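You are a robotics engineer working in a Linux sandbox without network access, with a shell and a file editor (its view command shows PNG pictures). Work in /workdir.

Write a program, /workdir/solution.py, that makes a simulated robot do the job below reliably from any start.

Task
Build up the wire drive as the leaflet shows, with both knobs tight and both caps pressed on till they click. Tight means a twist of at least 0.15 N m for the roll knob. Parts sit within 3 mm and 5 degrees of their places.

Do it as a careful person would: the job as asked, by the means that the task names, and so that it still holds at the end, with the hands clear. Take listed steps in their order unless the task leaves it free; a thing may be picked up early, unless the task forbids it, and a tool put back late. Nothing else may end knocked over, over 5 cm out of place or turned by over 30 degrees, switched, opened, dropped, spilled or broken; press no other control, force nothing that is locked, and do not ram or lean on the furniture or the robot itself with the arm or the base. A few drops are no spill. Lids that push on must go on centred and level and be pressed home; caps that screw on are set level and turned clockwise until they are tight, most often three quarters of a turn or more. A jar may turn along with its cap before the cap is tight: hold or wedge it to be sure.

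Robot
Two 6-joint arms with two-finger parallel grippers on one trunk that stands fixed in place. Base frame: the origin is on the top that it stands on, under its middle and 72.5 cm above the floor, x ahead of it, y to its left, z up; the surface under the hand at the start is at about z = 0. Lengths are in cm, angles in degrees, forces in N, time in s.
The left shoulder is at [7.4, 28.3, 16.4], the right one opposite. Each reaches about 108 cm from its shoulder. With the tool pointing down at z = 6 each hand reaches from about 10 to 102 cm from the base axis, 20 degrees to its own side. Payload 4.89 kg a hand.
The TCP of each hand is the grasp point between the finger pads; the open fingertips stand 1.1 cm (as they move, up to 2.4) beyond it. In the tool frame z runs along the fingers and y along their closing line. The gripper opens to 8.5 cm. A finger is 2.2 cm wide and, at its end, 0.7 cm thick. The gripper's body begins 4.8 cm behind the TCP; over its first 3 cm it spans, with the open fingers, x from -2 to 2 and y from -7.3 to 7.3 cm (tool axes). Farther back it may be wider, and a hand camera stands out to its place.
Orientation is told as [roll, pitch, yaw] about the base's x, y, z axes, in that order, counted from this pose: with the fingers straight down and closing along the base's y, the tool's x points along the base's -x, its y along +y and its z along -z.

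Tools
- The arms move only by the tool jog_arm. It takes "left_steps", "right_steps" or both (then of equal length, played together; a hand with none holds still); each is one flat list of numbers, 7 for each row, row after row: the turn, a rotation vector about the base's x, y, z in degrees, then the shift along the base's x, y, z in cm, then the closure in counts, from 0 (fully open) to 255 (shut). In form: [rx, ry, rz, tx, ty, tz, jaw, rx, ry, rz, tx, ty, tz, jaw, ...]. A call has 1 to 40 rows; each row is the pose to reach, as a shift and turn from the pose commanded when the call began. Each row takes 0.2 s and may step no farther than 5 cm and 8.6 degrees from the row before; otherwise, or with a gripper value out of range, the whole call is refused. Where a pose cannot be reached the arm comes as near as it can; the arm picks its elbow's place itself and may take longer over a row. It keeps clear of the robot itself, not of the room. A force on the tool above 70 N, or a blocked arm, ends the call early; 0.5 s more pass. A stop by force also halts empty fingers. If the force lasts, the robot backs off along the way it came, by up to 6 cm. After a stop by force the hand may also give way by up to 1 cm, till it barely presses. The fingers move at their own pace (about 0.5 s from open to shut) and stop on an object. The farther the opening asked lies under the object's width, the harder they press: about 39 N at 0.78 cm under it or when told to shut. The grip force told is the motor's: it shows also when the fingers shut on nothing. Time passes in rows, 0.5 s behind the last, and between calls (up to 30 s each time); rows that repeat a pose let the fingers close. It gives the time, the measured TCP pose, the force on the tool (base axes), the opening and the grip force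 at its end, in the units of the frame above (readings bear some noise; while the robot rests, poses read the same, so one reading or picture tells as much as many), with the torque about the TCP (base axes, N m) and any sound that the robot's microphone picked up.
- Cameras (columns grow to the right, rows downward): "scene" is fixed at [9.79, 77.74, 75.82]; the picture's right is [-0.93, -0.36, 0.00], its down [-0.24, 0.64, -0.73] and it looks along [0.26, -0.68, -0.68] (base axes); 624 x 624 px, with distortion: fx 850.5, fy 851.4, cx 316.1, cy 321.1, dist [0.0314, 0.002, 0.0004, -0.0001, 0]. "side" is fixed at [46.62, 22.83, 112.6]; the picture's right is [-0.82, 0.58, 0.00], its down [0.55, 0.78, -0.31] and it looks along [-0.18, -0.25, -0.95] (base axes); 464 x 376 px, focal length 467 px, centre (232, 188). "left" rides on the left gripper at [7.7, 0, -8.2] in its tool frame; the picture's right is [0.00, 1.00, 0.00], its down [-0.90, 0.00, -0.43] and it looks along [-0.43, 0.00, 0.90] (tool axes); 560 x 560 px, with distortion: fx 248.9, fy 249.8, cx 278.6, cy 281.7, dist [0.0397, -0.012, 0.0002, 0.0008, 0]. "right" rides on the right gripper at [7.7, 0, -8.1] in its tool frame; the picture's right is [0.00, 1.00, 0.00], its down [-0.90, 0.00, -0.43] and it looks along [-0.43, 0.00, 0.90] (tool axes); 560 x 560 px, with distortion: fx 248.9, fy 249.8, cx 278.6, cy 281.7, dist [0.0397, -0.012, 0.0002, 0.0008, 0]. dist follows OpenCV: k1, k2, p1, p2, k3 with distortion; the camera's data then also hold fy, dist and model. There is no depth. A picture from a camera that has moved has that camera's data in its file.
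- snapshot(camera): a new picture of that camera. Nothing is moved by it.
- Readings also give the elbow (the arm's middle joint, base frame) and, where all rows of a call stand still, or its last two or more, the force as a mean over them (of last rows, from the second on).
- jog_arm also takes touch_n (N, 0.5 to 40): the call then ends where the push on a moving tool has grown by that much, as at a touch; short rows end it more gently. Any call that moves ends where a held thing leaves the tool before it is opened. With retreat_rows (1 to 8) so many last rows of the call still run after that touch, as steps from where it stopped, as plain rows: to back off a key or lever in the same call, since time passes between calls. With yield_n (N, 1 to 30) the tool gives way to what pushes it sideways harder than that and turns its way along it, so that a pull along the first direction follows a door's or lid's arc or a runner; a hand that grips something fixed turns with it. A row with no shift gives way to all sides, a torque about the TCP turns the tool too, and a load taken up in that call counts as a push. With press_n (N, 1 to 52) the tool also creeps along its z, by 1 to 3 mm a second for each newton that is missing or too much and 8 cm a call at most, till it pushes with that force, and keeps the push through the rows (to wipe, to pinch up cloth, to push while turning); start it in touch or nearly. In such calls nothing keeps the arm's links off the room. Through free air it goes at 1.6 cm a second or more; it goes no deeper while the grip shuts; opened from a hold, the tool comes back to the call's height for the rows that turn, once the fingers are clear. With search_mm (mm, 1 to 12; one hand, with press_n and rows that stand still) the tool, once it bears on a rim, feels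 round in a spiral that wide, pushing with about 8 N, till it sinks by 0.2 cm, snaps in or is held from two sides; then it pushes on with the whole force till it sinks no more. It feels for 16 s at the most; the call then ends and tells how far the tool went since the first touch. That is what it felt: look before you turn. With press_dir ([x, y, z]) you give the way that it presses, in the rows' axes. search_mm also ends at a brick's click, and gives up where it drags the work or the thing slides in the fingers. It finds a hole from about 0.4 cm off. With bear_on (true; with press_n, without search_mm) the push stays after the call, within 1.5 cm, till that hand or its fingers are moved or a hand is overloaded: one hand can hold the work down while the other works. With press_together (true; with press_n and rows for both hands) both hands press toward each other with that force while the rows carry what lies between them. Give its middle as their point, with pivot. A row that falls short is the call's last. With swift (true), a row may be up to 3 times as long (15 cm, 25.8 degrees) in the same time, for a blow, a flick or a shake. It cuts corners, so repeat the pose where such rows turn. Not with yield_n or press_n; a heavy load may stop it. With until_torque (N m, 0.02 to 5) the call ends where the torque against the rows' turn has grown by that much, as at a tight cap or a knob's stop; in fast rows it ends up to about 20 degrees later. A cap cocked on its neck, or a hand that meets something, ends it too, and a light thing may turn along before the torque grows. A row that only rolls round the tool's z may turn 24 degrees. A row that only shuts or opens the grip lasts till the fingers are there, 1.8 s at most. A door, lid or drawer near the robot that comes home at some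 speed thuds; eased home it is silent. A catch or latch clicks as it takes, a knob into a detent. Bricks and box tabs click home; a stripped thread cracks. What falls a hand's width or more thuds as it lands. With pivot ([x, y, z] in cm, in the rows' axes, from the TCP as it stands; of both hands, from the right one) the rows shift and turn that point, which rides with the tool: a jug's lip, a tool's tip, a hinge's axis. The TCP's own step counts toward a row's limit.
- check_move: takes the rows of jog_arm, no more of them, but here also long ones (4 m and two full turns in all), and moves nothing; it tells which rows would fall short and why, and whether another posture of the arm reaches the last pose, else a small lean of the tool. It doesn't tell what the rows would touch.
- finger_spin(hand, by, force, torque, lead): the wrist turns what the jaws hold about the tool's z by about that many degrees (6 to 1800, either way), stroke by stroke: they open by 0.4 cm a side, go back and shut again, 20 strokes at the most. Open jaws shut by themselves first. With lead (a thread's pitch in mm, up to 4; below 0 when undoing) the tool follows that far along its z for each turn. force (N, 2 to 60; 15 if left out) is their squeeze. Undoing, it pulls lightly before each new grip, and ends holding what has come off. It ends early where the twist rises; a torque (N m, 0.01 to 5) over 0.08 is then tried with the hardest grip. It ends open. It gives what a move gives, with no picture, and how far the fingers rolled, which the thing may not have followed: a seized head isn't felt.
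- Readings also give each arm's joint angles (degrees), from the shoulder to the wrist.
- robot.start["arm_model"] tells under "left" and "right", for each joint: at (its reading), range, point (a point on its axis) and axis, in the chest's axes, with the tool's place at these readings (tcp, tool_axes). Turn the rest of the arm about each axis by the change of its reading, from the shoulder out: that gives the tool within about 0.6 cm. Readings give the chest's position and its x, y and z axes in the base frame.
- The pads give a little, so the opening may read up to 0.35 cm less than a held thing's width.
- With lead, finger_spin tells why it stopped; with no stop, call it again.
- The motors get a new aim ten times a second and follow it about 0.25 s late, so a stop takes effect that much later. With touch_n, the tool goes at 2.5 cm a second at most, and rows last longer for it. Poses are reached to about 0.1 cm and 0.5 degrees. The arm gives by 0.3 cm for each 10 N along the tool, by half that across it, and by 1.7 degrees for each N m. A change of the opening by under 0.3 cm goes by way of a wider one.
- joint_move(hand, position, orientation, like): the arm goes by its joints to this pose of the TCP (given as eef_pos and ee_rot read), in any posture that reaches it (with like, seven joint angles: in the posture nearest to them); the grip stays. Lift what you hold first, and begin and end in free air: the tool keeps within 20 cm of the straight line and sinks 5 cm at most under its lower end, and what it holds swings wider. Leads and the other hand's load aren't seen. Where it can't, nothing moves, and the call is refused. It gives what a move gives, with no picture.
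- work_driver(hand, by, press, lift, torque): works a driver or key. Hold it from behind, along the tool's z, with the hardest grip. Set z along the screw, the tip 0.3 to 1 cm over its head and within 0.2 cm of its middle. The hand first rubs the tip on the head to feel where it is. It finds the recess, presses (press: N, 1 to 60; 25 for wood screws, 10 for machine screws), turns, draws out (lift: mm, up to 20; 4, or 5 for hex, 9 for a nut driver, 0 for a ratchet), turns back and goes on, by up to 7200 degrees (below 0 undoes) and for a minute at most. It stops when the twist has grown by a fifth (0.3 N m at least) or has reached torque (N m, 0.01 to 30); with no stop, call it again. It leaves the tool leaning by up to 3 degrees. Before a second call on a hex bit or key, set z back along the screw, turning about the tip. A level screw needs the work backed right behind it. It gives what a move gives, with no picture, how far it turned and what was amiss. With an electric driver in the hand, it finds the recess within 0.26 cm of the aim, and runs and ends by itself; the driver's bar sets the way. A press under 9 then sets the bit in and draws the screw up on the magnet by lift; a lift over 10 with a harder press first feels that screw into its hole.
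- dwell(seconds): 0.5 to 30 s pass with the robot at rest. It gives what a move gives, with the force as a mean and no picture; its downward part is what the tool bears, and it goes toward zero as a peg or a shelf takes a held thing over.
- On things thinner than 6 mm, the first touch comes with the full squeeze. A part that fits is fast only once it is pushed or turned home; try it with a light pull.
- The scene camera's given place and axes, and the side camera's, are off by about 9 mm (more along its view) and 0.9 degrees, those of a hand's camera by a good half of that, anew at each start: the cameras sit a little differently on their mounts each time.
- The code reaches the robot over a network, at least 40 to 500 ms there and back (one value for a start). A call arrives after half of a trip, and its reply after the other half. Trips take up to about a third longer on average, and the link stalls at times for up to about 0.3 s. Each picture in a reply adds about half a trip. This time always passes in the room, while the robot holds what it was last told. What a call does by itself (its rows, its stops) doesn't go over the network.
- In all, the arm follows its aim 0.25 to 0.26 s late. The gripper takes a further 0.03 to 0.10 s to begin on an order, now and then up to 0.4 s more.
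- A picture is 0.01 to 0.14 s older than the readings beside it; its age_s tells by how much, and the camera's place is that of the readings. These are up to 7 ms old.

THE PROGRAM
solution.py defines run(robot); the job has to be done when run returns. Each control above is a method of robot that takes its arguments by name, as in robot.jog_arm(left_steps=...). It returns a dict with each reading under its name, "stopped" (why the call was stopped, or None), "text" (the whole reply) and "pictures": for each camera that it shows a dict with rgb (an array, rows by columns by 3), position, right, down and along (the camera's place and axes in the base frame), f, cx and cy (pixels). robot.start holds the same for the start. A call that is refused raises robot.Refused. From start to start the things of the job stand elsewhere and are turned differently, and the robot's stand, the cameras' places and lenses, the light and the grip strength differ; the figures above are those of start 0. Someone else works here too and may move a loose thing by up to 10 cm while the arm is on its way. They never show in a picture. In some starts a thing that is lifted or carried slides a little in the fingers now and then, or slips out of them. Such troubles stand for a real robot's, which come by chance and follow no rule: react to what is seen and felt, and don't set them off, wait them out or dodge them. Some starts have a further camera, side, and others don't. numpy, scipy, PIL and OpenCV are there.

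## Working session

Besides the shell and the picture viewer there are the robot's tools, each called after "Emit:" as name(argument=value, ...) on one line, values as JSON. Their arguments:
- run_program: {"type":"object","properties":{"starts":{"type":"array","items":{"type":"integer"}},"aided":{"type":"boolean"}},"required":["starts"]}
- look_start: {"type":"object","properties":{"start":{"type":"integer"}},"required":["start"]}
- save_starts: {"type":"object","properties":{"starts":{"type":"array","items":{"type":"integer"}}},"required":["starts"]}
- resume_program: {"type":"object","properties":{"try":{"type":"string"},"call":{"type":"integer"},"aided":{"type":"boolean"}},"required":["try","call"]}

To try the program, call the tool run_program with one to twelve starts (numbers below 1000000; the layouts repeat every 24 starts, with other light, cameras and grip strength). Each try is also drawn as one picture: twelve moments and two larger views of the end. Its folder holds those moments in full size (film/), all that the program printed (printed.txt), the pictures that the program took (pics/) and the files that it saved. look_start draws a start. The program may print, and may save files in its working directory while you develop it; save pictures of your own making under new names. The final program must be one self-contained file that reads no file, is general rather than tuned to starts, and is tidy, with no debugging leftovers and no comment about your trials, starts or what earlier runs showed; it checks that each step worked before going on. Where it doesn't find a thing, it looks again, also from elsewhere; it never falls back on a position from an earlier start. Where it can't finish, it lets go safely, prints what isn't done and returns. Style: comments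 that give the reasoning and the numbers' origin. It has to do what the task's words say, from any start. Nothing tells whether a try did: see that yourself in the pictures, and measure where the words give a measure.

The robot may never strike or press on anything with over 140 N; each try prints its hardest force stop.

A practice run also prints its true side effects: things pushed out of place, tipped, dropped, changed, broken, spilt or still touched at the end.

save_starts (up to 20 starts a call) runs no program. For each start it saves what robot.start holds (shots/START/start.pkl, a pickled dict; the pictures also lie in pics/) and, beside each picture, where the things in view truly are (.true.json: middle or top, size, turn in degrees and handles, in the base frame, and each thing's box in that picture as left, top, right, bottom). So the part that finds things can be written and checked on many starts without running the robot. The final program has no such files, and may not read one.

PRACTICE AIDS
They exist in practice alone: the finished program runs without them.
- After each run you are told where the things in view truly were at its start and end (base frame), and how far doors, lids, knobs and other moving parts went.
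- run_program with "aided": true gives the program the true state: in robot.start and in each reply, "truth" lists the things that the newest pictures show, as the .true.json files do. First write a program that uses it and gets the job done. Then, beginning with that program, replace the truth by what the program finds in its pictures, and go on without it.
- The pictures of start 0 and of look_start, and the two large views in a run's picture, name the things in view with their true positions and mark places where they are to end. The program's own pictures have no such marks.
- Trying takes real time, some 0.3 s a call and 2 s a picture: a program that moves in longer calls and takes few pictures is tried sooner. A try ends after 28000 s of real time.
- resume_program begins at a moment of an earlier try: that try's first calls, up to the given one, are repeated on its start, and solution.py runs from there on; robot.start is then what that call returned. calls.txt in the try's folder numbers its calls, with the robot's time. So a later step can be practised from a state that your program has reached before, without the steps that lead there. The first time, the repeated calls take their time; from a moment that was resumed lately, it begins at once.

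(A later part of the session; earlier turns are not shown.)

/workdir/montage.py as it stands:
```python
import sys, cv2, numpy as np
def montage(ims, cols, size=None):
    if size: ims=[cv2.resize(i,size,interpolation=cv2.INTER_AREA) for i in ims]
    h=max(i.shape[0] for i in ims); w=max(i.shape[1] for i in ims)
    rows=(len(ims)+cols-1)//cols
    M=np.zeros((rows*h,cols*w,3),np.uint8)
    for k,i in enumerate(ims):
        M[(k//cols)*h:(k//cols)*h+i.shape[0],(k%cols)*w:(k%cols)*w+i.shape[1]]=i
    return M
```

View /workdir/v/a.png

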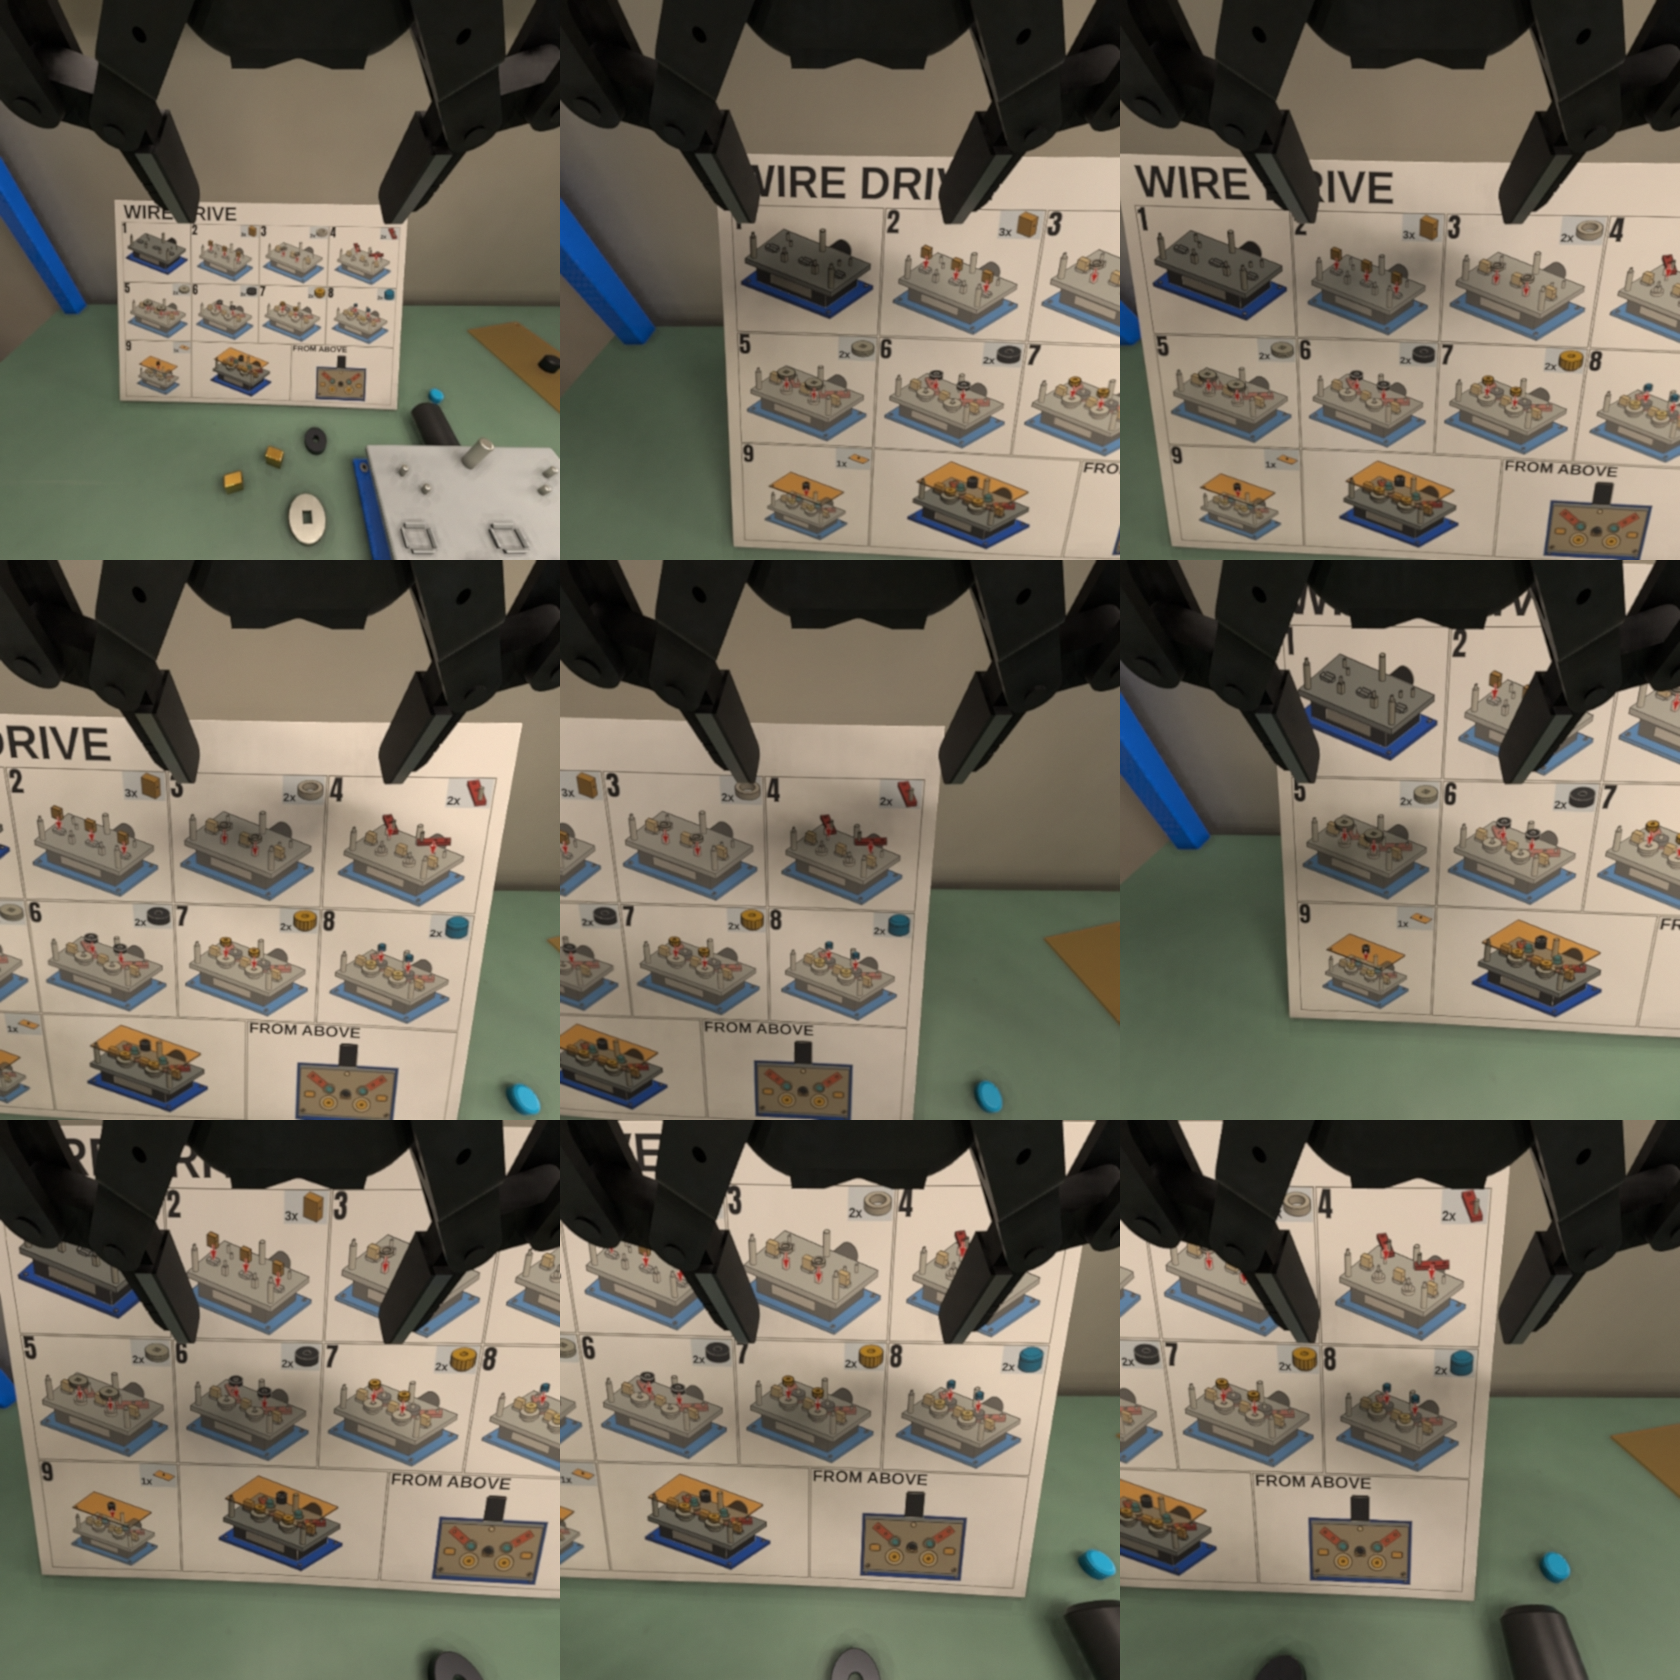

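View /workdir/v/b.png

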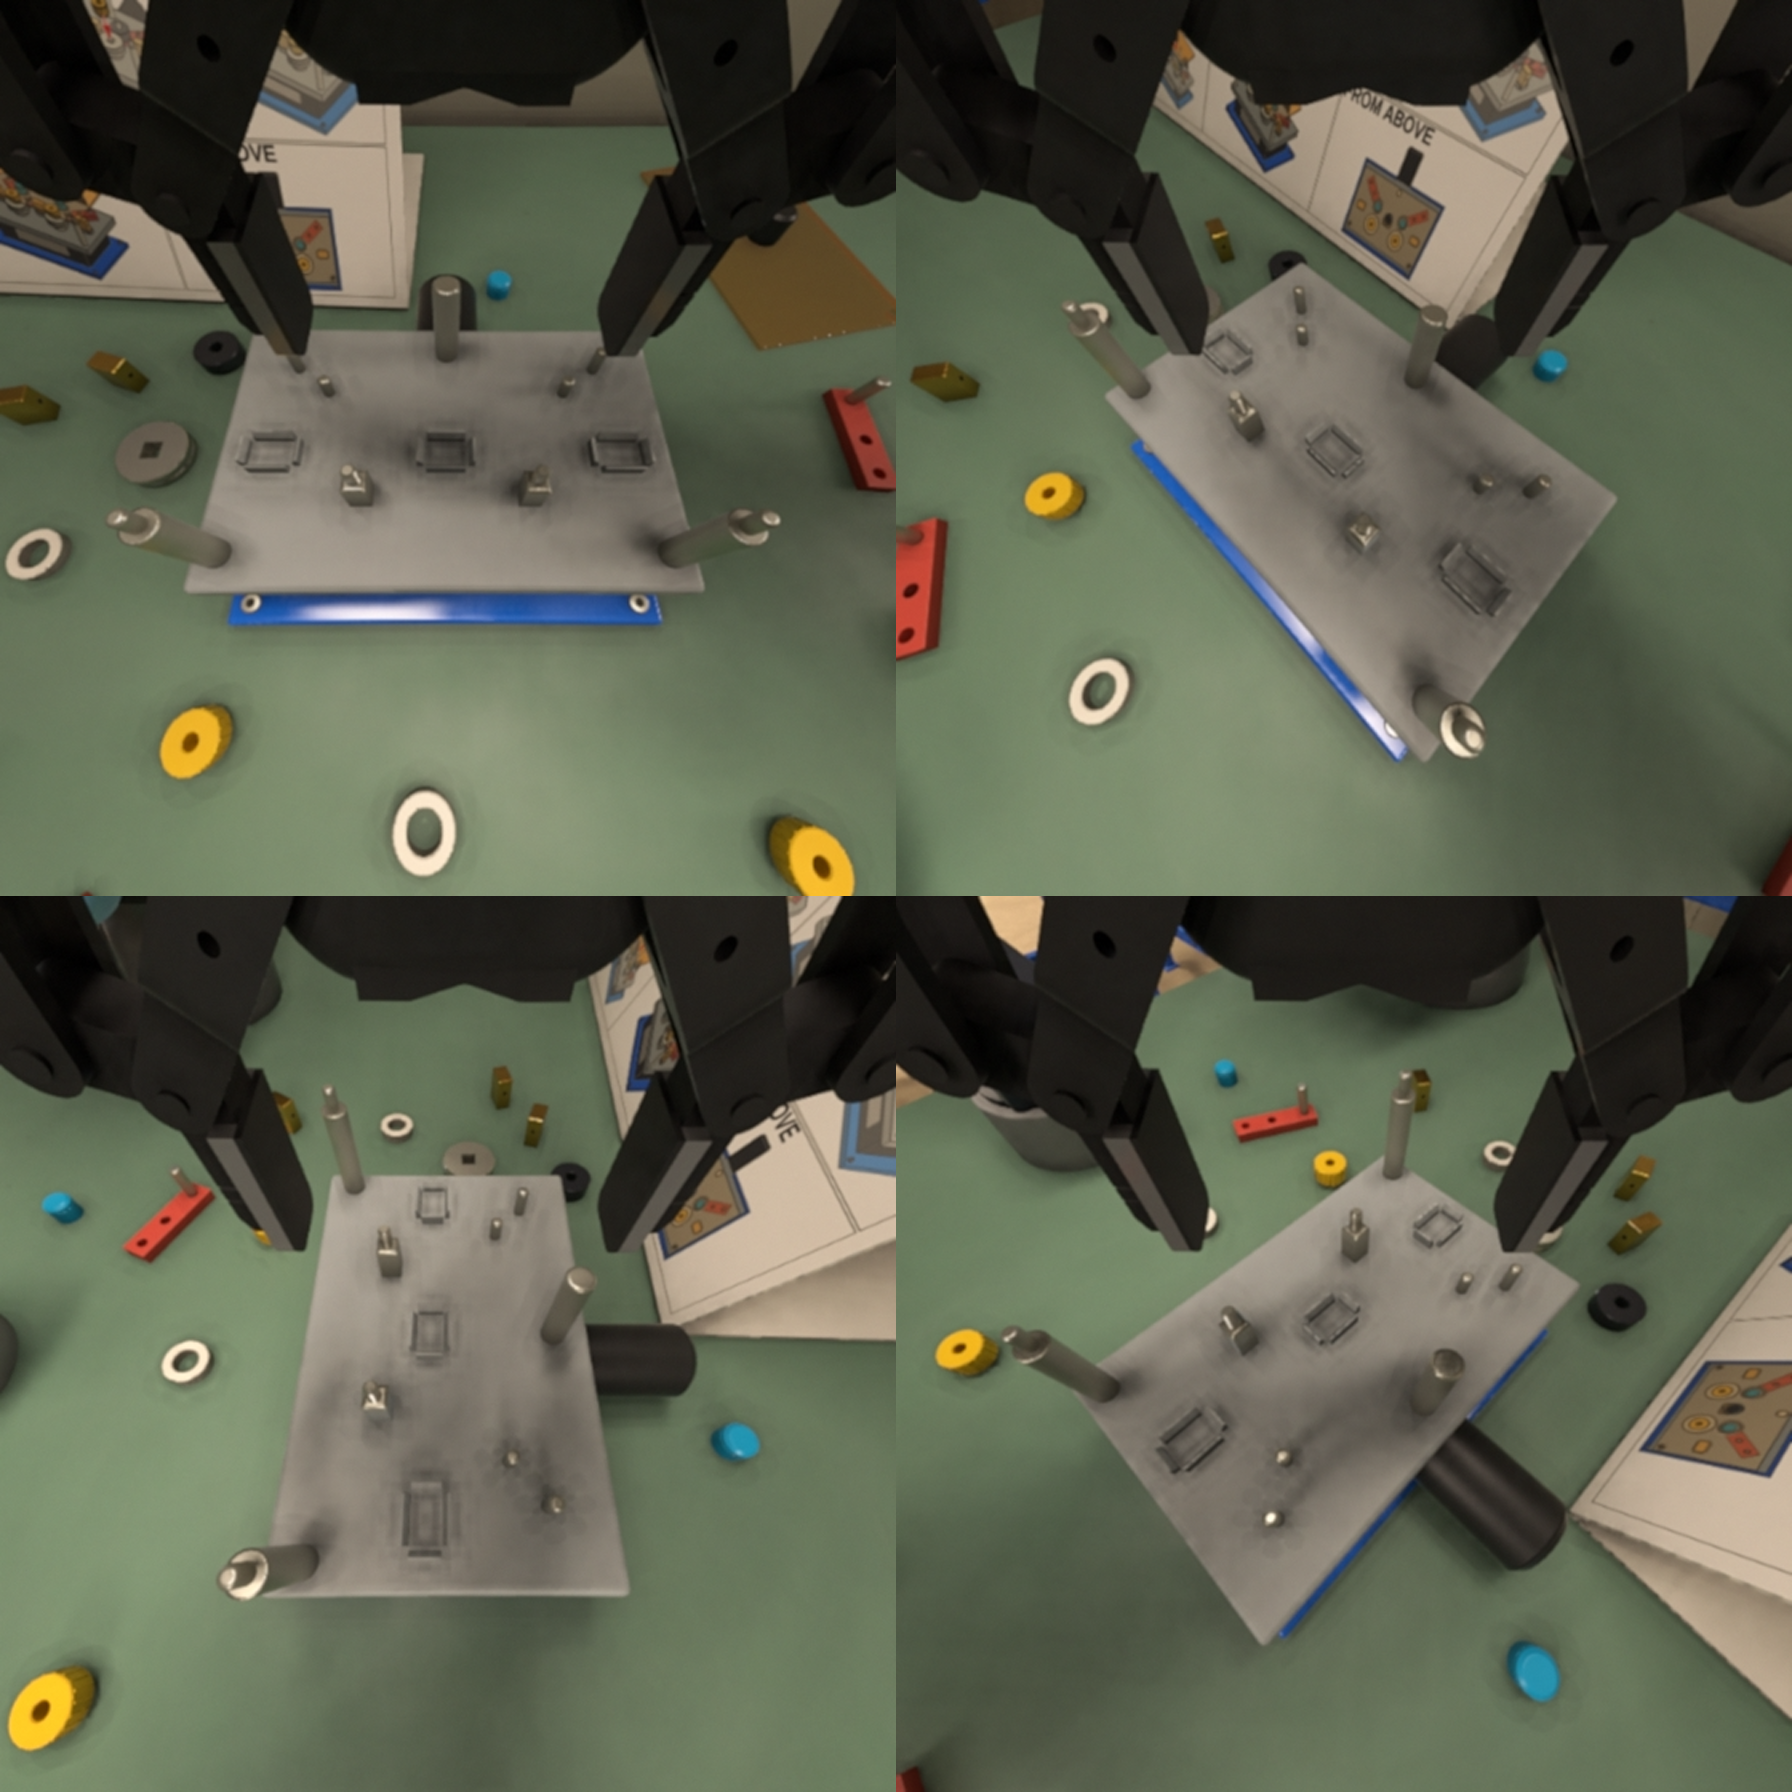

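```bash
cd /workdir; python3 -c "
import cv2
from montage import *
P='runs/003_start0/pics/'
def L(n): return cv2.imread(P+f'{n:03d}_left.png')[::-1,::-1]
def c(n,x,y,w=160,h=130): return cv2.resize(L(n)[y:y+h,x:x+w],None,fx=4,fy=4,interpolation=cv2.INTER_CUBIC)
ims=[c(18,180,75,160,140),c(20,170,75,160,140),c(22,200,75,175,140),c(18,25,215),c(18,175,215),c(20,180,215),c(22,200,220),c(20,40,345),c(20,275,350)]
cv2.imwrite('v/a.png',montage(ims,3))
"
```

```text
(no output)
```

View /workdir/v/a.png

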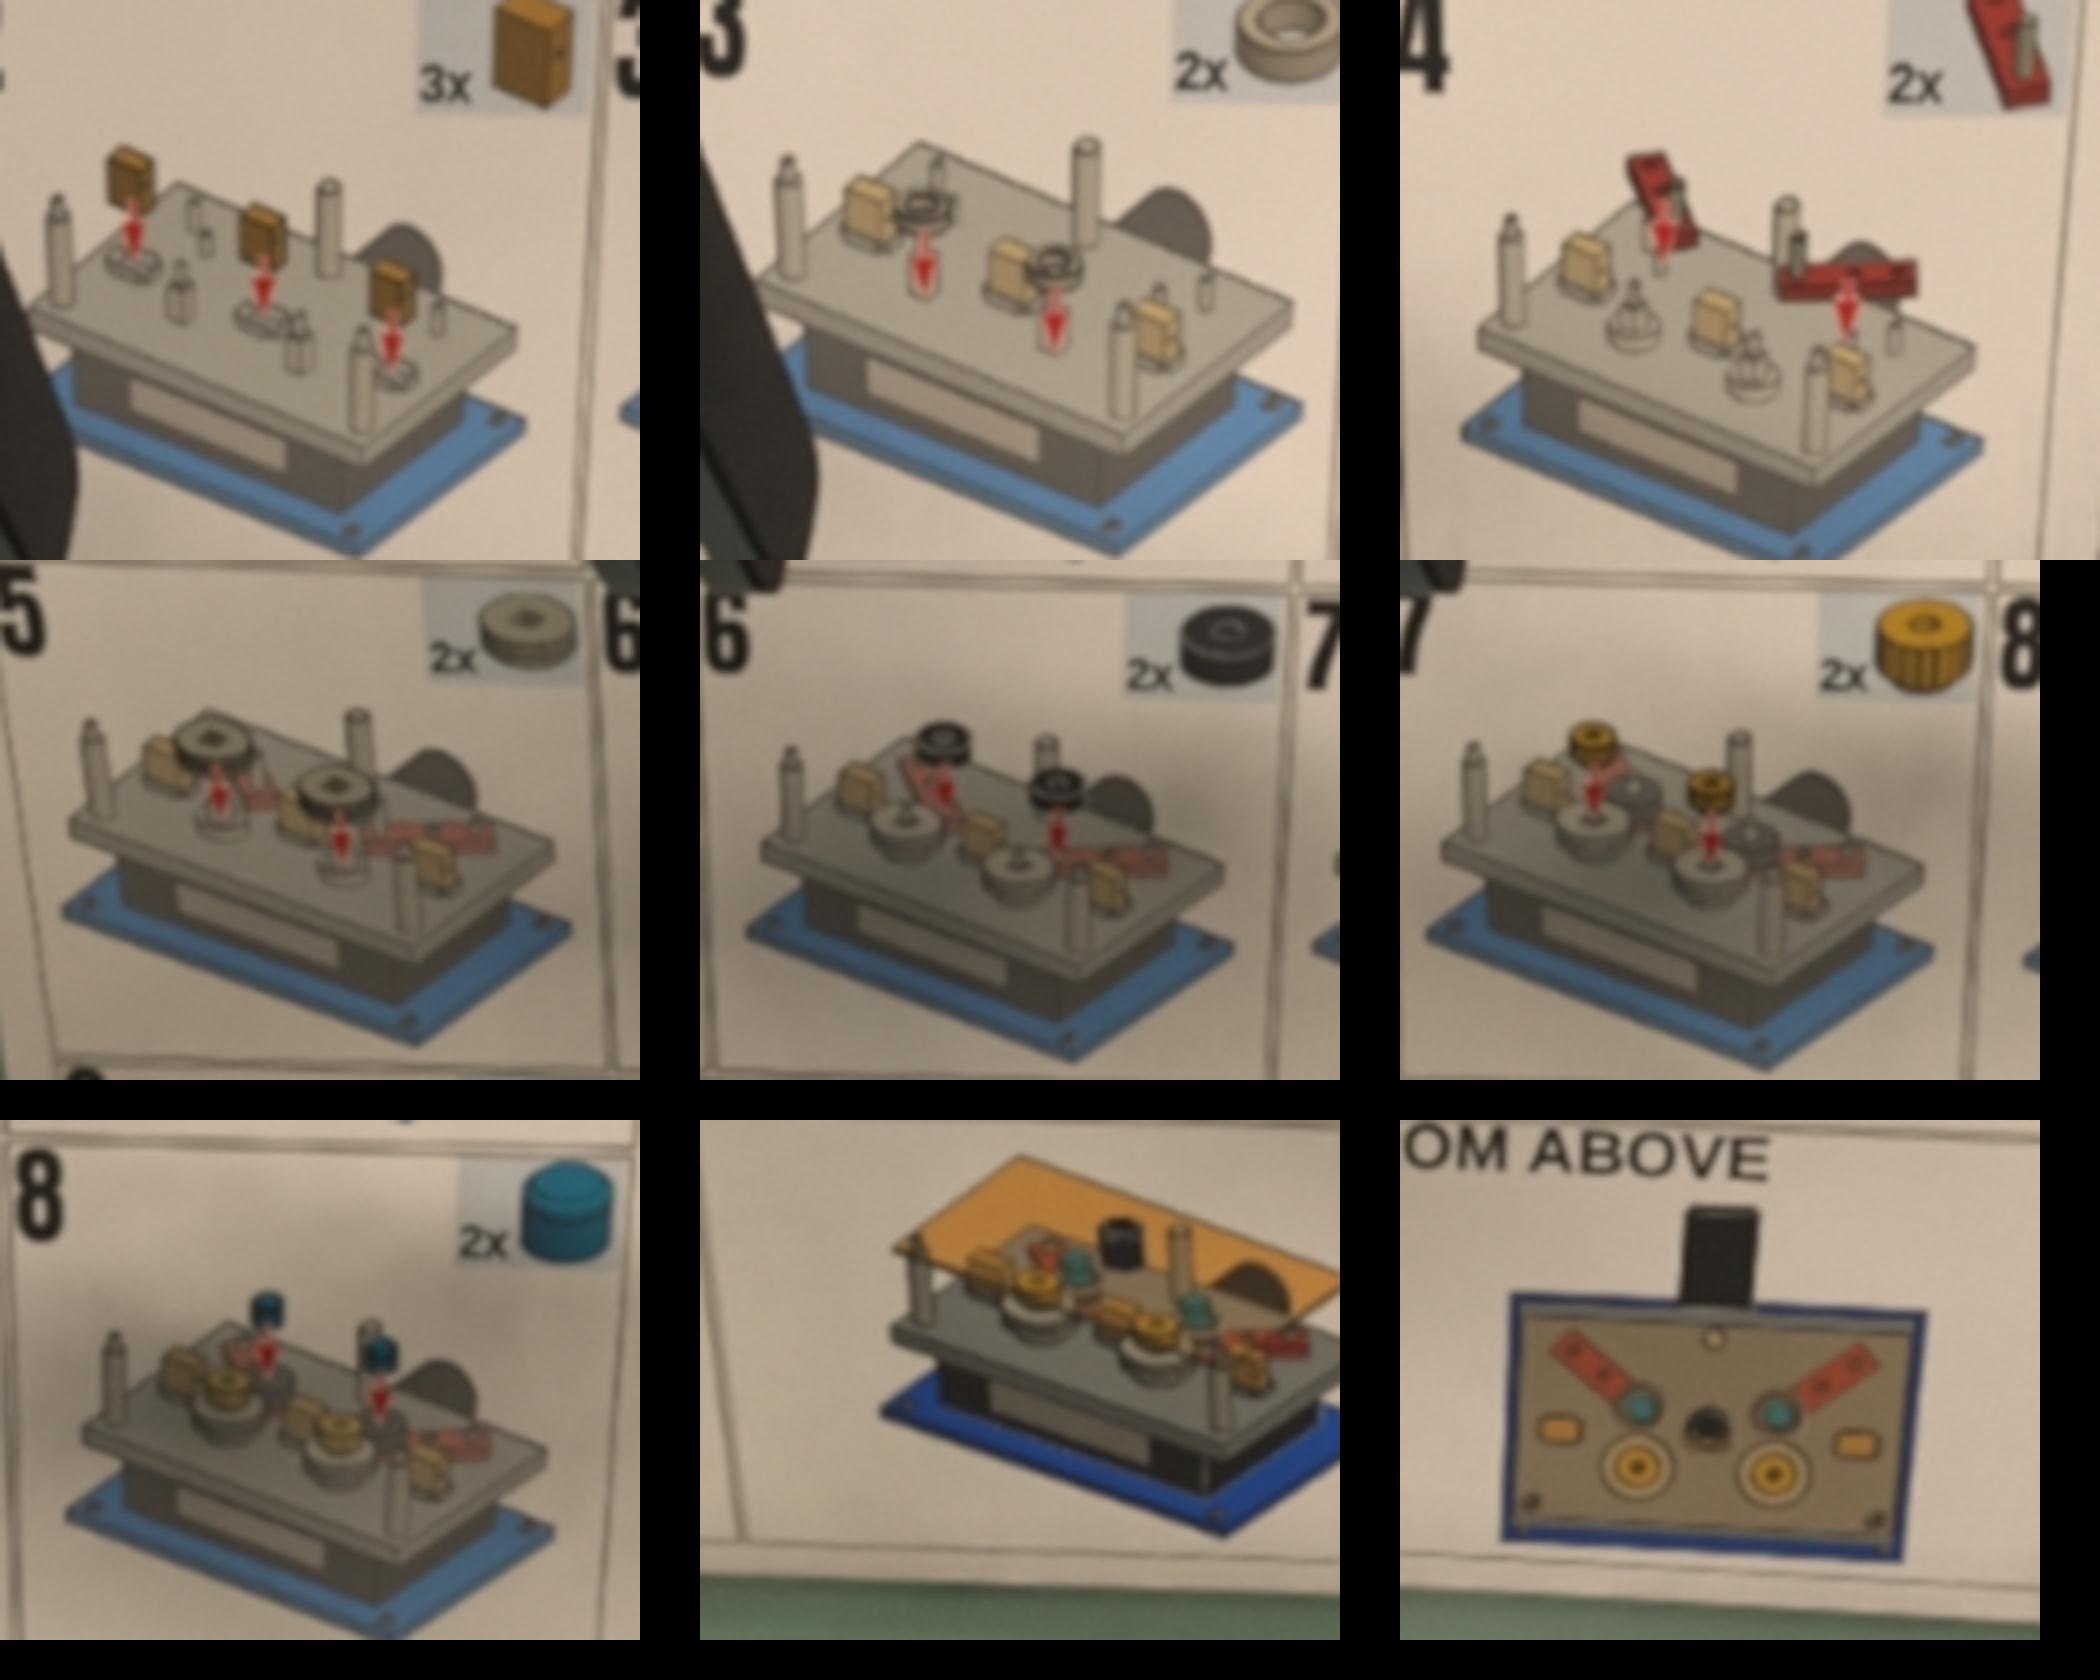

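```bash
cd /workdir; cat > devlib.txt <<'E'
import numpy as np, pickle
from scipy.spatial.transform import Rotation as Rot
R0=np.diag([-1.,1,-1])
def rot(rpy): return Rot.from_euler('xyz',rpy,degrees=True).as_matrix()@R0
LOG=[]
class Arm:
    def __init__(s,robot,name):
        s.r=robot; s.n=name; s.p=np.array(robot.start[name+'_eef_pos']); s.R=rot(robot.start[name+'_ee_rot']); s.jaw=0; s.o=robot.start
    def go(s,p,R=None,jaw=None,hold=1,step=3,**kw):
        if jaw is not None: s.jaw=jaw
        if R is None: R=s.R
        d=np.array(p)-s.p; rv=Rot.from_matrix(R@s.R.T).as_rotvec(degrees=True)
        n=int(max(1,np.ceil(np.linalg.norm(d)/step),np.ceil(np.linalg.norm(rv)/7)))
        rows=[]
        for i in range(1,n+1): rows+=list(rv*i/n)+list(d*i/n)+[s.jaw]
        rows+=rows[-7:]*hold
        o=s.r.jog_arm(**{s.n+'_steps':[float(x) for x in rows]},**kw)
        s.p=np.array(p,float); s.R=R
        s.show(o)
        if o['stopped']: s.p=np.array(o[s.n+'_eef_pos'])
        return o
    def show(s,o):
        s.o=o
        print(s.n,np.round(s.p,2),o[s.n+'_eef_pos'],o[s.n+'_ee_rot'],'F',o[s.n+'_force'],'gap',o[s.n+'_finger_gap'],o[s.n+'_finger_force'],o['stopped'], o['time'])
    def snap(s,tag=''):
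        o=s.r.snapshot(camera=s.n)
        LOG.append(dict(tag=tag,hand=s.n,pic=o['pictures'][s.n],truth=o.get('truth'),read={k:v for k,v in s.o.items() if k not in('pictures','truth')}))
        return o
CAM=np.array([7.7,0,-8.2]); AL=np.array([-.43,0,.9])
def campose(target,dist,R):
    c=np.array(target)-dist*(R@AL); return c-R@CAM,R
def Rz(a): return Rot.from_euler('z',a,degrees=True).as_matrix()
def save(): pickle.dump(LOG,open('log.pkl','wb'))
E
cat devlib.txt > solution.py; cat >> solution.py <<'E'
def run(robot):
    L=Arm(robot,'left'); Rr=Arm(robot,'right')
    for A,B,sg in ((Rr,L,-1),(L,Rr,1)):
        B.go([35,-sg*40,35],rot([0,0,0]))
        A.go([30,0,30],rot([0,0,0]))
        for yaw,pitch,roll,d in ((0,0,0,20),(0,25,0,24),(0,-20,0,22),(-45,0,0,20),(-90,0,0,20),(-90,25,0,24),(-45,10,20,26),(0,0,-20,26),(45,0,0,20),(90,0,0,20),(90,25,0,24),(0,20,0,38)):
            A.go(*campose([31,0,6],d,Rz(yaw)@rot([roll,pitch,0])),hold=3)
            A.snap('plate')
        # settle tests
        A.go([30,0,25],rot([0,0,0]),hold=0)
        for i in range(3): A.show(robot.dwell(seconds=0.5))
        for d in ([.05,0,0],[.05,0,0],[.05,0,0],[-.05,0,0],[-.05,0,0],[-.05,0,0],[0,.05,0],[0,.05,0],[0,-.05,0],[0,-.05,0],[0,0,-1],[0,0,-1],[0,0,1],[0,0,1]):
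            A.go(A.p+d,hold=0)
    L.go([30,15,30],rot([0,0,0]))
    L.go([28,12,25],Rz(-160)@rot([0,-20,0]),hold=2); L.snap('mast')
    L.go([20,20,25],Rz(-130)@rot([0,-20,0]),hold=2); L.snap('mast')
    L.go([12,18,35],Rz(-100)@rot([0,0,0]),hold=2); L.snap('mast')
    L.go([30,0,35],Rz(-90)@rot([0,0,0]),hold=2)
    Rr.go([35,-30,25],Rz(90)@rot([0,-70,0]),hold=2); Rr.snap('hand')
    save()
E
```

```text
(no output)
```

Emit:
run_program(starts=[0], aided=true)

```text
start 0: the program ran to its end; ended at 143 s after 98 calls; force stops 0; side effects: none; picture: runs/004_start0/film.png
truly, at the start (base frame, cm): wire guide middle [35.4, 25.8, 1.2], turned -77.0 degrees; wire guide middle [17.5, 22.4, 1.2], turned -33.0 degrees; wire guide middle [37.9, 21.1, 1.2], turned 71.0 degrees; roll spacer middle [26.6, 21.8, 0.4], turned -59.0 degrees; drive roll middle [32.4, 17.4, 0.6], turned 1.0 degrees; pressure arm middle [11.0, 11.8, 1.5], turned -116.0 degrees; pressure roll middle [40.0, 15.6, 0.6], turned 32.0 degrees; roll spacer middle [15.2, 0.9, 0.4], turned 17.0 degrees; drive roll middle [21.9, -25.9, 0.6], turned -174.0 degrees; pressure arm middle [33.7, -25.6, 1.5], turned 175.0 degrees; pressure roll middle [27.9, -34.3, 0.6], turned 45.0 degrees; drive guard middle [52.1, -25.8, 1.4], turned 12.0 degrees; roll knob middle [18.5, 10.9, 0.8], turned 13.0 degrees; axle cap middle [3.4, 12.6, 0.7], turned -160.0 degrees; roll knob middle [14.5, -14.7, 0.8], turned 111.0 degrees; axle cap middle [46.5, -3.9, 0.7], turned 105.0 degrees
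truly, at the end (base frame, cm): wire guide middle [35.4, 25.8, 1.2], turned -77.0 degrees; wire guide middle [17.5, 22.4, 1.2], turned -33.0 degrees; wire guide middle [37.9, 21.1, 1.2], turned 71.0 degrees; roll spacer middle [26.6, 21.8, 0.4], turned -59.0 degrees; drive roll middle [32.4, 17.4, 0.6], turned 1.0 degrees; pressure arm middle [11.0, 11.8, 1.5], turned -116.0 degrees; pressure roll middle [40.0, 15.6, 0.6], turned 32.0 degrees; roll spacer middle [15.2, 0.9, 0.4], turned 17.0 degrees; drive roll middle [21.9, -25.9, 0.6], turned -174.0 degrees; pressure arm middle [33.7, -25.6, 1.5], turned 175.0 degrees; pressure roll middle [27.9, -34.3, 0.6], turned 45.0 degrees; drive guard middle [52.1, -25.8, 1.4], turned 12.0 degrees; roll knob middle [18.5, 10.9, 0.8], turned 13.0 degrees; axle cap middle [3.4, 12.6, 0.7], turned -160.0 degrees; roll knob middle [14.5, -14.7, 0.8], turned 111.0 degrees; axle cap middle [46.5, -3.9, 0.7], turned 105.0 degrees
gap 8.52 0.0 None 103.5
left [30.  0. 25.] [30.25, -0.04, 25.25] [0.1, 0.2, -0.2] F [0.3, -1.0, 0.3] gap 8.52 0.0 None 105.1
left [30.  0. 25.] [30.25, -0.03, 25.26] [0.1, 0.0, -0.2] F [0.4, -0.1, 0.4] gap 8.52 0.0 None 106.3
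left [30.  0. 25.] [30.25, -0.03, 25.26] [0.1, 0.0, -0.2] F [0.1, -0.1, 0.8] gap 8.52 0.0 None 107.6
left [30.  0. 25.] [30.25, -0.03, 25.26] [0.1, 0.0, -0.2] F [-0.3, 0.0, 0.4] gap 8.52 0.0 None 108.8
left [30.05  0.   25.  ] [30.18, -0.09, 25.27] [0.1, 0.0, -0.2] F [-0.2, 1.5, -0.4] gap 8.52 0.0 None 109.8
left [30.1  0.  25. ] [30.15, -0.09, 25.17] [0.1, 0.0, -0.2] F [-0.2, -0.2, 0.3] gap 8.52 0.0 None 110.8
left [30.15  0.   25.  ] [30.26, -0.05, 25.16] [0.1, 0.0, -0.2] F [-0.2, -1.3, 0.2] gap 8.52 0.0 None 111.7
left [30.1  0.  25. ] [30.11, -0.03, 25.09] [0.1, 0.0, -0.2] F [-0.1, 0.2, -0.5] gap 8.52 0.1 None 112.7
left [30.05  0.   25.  ] [29.99, 0.04, 24.99] [0.1, 0.0, -0.2] F [0.2, 0.1, 1.2] gap 8.52 0.1 None 113.6
left [30.  0. 25.] [29.99, 0.04, 25.0] [0.1, 0.0, -0.2] F [0.9, 0.0, 0.7] gap 8.52 0.0 None 114.5
left [30.    0.05 25.  ] [29.98, 0.11, 24.99] [0.0, 0.0, -0.2] F [-0.4, -1.1, 0.0] gap 8.52 0.0 None 115.5
left [30.   0.1 25. ] [30.02, 0.28, 24.97] [0.0, 0.0, -0.2] F [0.4, -0.4, -1.4] gap 8.52 0.1 None 116.5
left [30.    0.05 25.  ] [30.03, 0.1, 25.07] [0.1, 0.0, -0.2] F [-0.7, 0.0, -1.1] gap 8.52 0.1 None 117.4
left [30.  0. 25.] [29.94, 0.09, 24.97] [0.1, 0.0, -0.2] F [0.4, -0.1, -0.8] gap 8.52 0.1 None 118.3
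left [30.  0. 24.] [29.94, 0.07, 24.02] [0.1, 0.1, -0.2] F [-0.1, 0.8, 0.6] gap 8.52 0.1 None 119.3
left [30.  0. 23.] [29.91, 0.17, 23.01] [0.1, 0.0, -0.2] F [0.0, -0.1, 0.0] gap 8.52 0.0 None 120.2
left [30.  0. 24.] [29.93, 0.06, 23.86] [0.1, 0.0, -0.2] F [0.6, -0.1, 0.3] gap 8.52 0.0 None 121.2
left [30.  0. 25.] [29.82, 0.1, 25.01] [0.0, 0.0, -0.2] F [0.2, -0.1, 0.2] gap 8.52 0.0 None 122.1
left [30. 15. 30.] [30.1, 14.89, 30.07] [0.0, 0.0, -0.2] F [0.2, 0.2, -0.8] gap 8.52 0.1 None 124.2
left [28. 12. 25.] [27.99, 12.05, 24.95] [0.0, -19.8, -160.0] F [0.7, -0.1, 0.5] gap 8.52 0.1 None 129.9
left [20. 20. 25.] [19.82, 20.29, 24.99] [0.0, -19.9, -129.9] F [-0.3, 0.2, 0.0] gap 8.52 0.1 None 132.4
left [12. 18. 35.] [11.94, 18.16, 35.03] [0.3, -0.1, -99.9] F [0.4, -0.2, -0.7] gap 8.52 0.1 None 135.0
left [30.  0. 35.] [30.21, 0.06, 35.22] [-0.1, 0.0, -90.1] F [-0.3, 0.2, -0.4] gap 8.52 0.1 None 138.2
right [ 35. -30.  25.] [35.05, -29.97, 25.08] [-0.5, -70.3, 90.4] F [-0.1, 0.0, 0.2] gap 8.52 0.0 None 142.6
```

```bash
cd /workdir; ls runs/004_start0; head -36 runs/004_start0/printed.txt | cut -c1-75; python3 -c "
import cv2,pickle
from montage import *
L=pickle.load(open('runs/004_start0/log.pkl','rb'))
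print(L[0]['pic']['position'],L[0]['pic']['right'])
cv2.imwrite('v/a.png',montage([l['pic']['rgb'][::-1,::-1,::-1] for l in L if l['tag']!='plate'],2))
"
```

```text
calls.txt
film
film.png
log.pkl
pics
printed.txt
solution.py
left [35. 40. 35.] [34.97, 39.9, 35.04] [0.0, -0.1, 0.0] F [1.0, 0.8, 0.3] 
right [30.  0. 30.] [30.17, 0.07, 30.11] [0.0, -0.1, 0.0] F [-0.6, -0.2, 0.
right [30.1  0.  15.8] [29.88, -0.01, 15.89] [0.0, 0.0, 0.0] F [-0.1, 0.4, 
right [34.29  0.   19.25] [34.1, -0.02, 19.35] [0.1, 24.9, 0.1] F [-0.5, 0.
right [25.38  0.   16.3 ] [25.44, 0.01, 16.35] [-0.2, -20.1, 0.0] F [-0.1, 
right [30.36  0.64 15.8 ] [30.35, 0.71, 15.77] [0.2, -0.1, -45.2] F [-0.4, 
right [31.   0.9 15.8] [31.08, 0.85, 15.88] [0.2, -0.1, -90.0] F [-0.1, 0.6
right [31.   -3.29 19.25] [30.86, -3.24, 19.32] [0.2, 24.7, -89.9] F [0.3, 
right [26.65 -3.01 20.67] [26.76, -3.11, 20.75] [20.1, 10.1, -45.1] F [0.1,
right [27.52  5.2  20.28] [27.59, 5.14, 20.27] [-20.1, 0.2, 0.1] F [-0.2, 0
right [30.36 -0.64 15.8 ] [30.35, -0.47, 15.85] [0.0, 0.0, 44.9] F [-0.2, 0
right [31.  -0.9 15.8] [31.04, -0.9, 15.78] [0.2, 0.0, 90.1] F [-1.3, 0.6, 
right [31.    3.29 19.25] [31.02, 3.21, 19.44] [-0.2, 24.6, 90.0] F [-0.4, 
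right [31.77  0.   33.39] [31.73, -0.05, 33.45] [0.0, 19.8, -0.1] F [-0.2, 
right [30.  0. 25.] [30.1, -0.02, 25.14] [0.0, 0.1, 0.0] F [0.1, 0.0, -0.7]
right [30.  0. 25.] [30.08, -0.02, 25.15] [0.1, -0.1, 0.0] F [-0.8, 1.0, -0
right [30.  0. 25.] [30.08, -0.02, 25.15] [0.1, -0.1, 0.0] F [-0.8, -0.2, -
right [30.  0. 25.] [30.08, -0.02, 25.15] [0.0, -0.1, 0.0] F [0.6, 0.0, -0.
right [30.05  0.   25.  ] [30.08, -0.02, 25.04] [0.0, -0.1, 0.0] F [-0.6, -
right [30.1  0.  25. ] [30.2, -0.05, 24.99] [0.1, -0.1, 0.0] F [0.2, 0.0, 0
right [30.15  0.   25.  ] [30.2, -0.05, 24.97] [0.0, -0.1, 0.0] F [-0.7, 0.
right [30.1  0.  25. ] [30.2, -0.05, 24.98] [0.0, -0.1, 0.0] F [0.0, -0.6, 
right [30.05  0.   25.  ] [30.21, -0.06, 25.07] [0.1, -0.1, 0.0] F [0.8, 0.
right [30.  0. 25.] [30.07, 0.03, 25.03] [0.0, -0.1, 0.0] F [0.4, -0.1, -0.
right [30.    0.05 25.  ] [30.07, 0.03, 25.03] [0.0, -0.1, 0.0] F [-0.2, 0.
right [30.   0.1 25. ] [30.11, 0.14, 25.14] [0.0, -0.1, 0.0] F [0.5, -0.4, 
right [30.    0.05 25.  ] [30.12, 0.01, 25.11] [0.1, -0.1, 0.0] F [0.0, -0.
right [30.  0. 25.] [30.02, -0.01, 25.19] [0.1, -0.1, 0.0] F [0.2, 0.2, 0.1
right [30.  0. 24.] [29.93, -0.03, 24.18] [0.0, 0.0, 0.0] F [0.0, -0.1, 0.6
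right [30.  0. 23.] [30.03, -0.01, 23.19] [0.1, -0.1, 0.0] F [0.1, -0.2, -0
right [30.  0. 24.] [30.03, -0.03, 24.14] [0.1, -0.1, 0.0] F [0.3, 0.2, -0.
right [30.  0. 25.] [30.03, -0.07, 25.11] [0.1, -0.1, 0.0] F [-0.2, -0.3, 0
right [ 35. -40.  35.] [34.84, -39.94, 34.83] [0.1, -0.1, 0.0] F [-0.3, -0.
left [30.  0. 30.] [29.98, -0.02, 29.93] [0.1, 0.0, 0.0] F [0.0, 0.1, 0.6] 
left [30.1  0.  15.8] [29.98, 0.06, 15.95] [0.0, 0.0, 0.0] F [-0.1, -0.3, -
left [34.29  0.   19.25] [34.18, -0.01, 19.42] [0.0, 24.9, 0.0] F [-0.2, 0.
[22.29 -0.   24.03] [-6.e-04  1.e+00  8.e-04]
```

View /workdir/v/a.png

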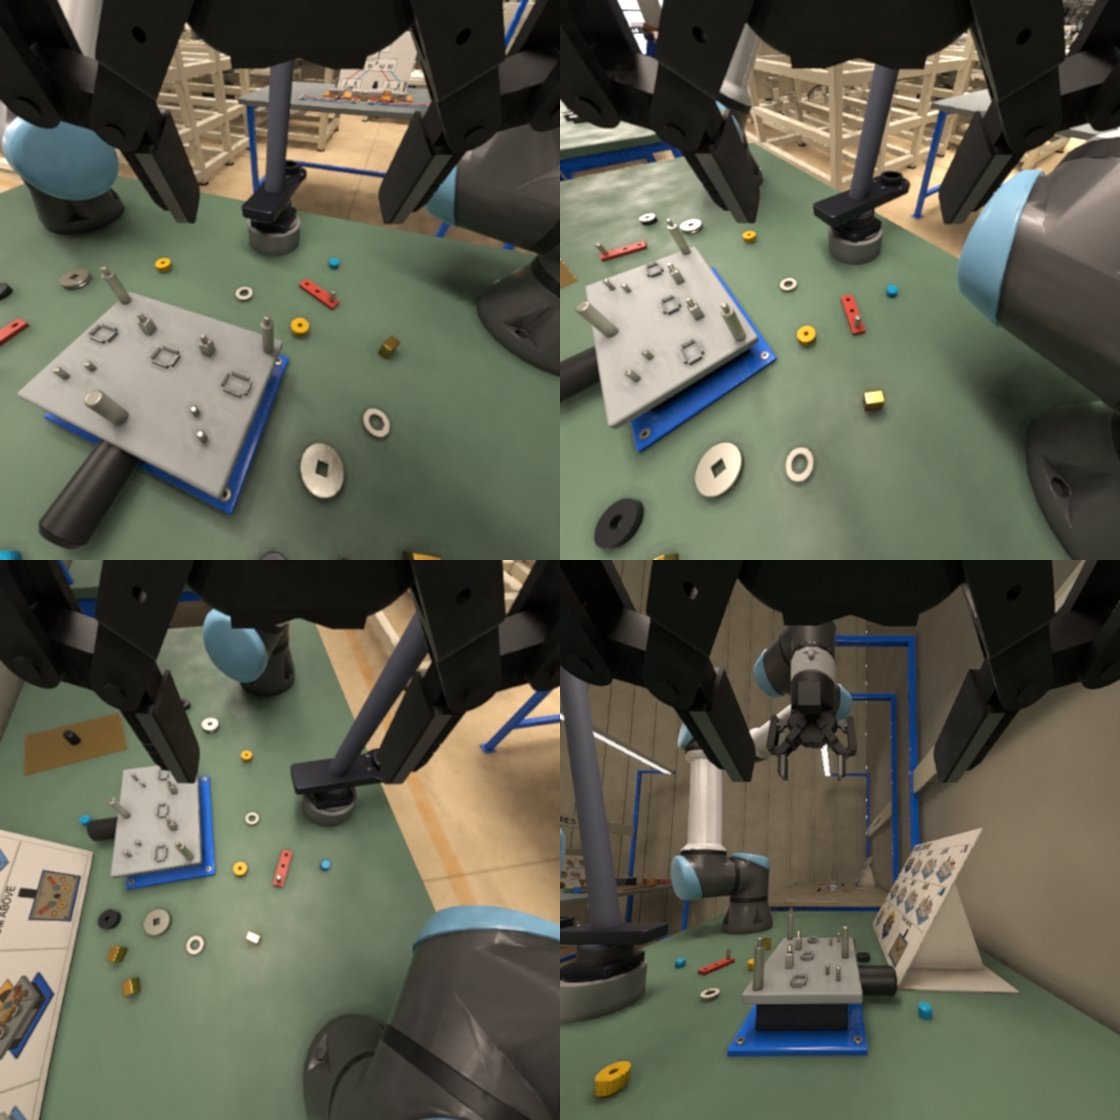

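```bash
cd /workdir; cat > grid.py <<'E'
import cv2,numpy as np
def zoom(rgb,x,y,w,h,k=4,step=20,gain=1.0):
    im=cv2.resize(np.clip(rgb[y:y+h,x:x+w,::-1]*gain,0,255).astype(np.uint8),None,fx=k,fy=k,interpolation=cv2.INTER_CUBIC)
    for u in range((x//step+1)*step,x+w,step):
        X=int((u-x+.5)*k); cv2.line(im,(X,0),(X,8),(0,255,255)); cv2.putText(im,str(u),(X-12,20),0,.4,(0,255,255))
    for v in range((y//step+1)*step,y+h,step):
        Y=int((v-y+.5)*k); cv2.line(im,(0,Y),(8,Y),(0,255,255)); cv2.putText(im,str(v),(10,Y+4),0,.4,(0,255,255))
    return im
E
python3 -c "
import cv2,pickle,numpy as np
from grid import *
L=pickle.load(open('runs/004_start0/log.pkl','rb'))
cv2.imwrite('v/a.png',np.vstack([zoom(L[0]['pic']['rgb'],70,160,420,230),zoom(L[2]['pic']['rgb'],70,160,420,230)]))
"
```

```text
(no output)
```

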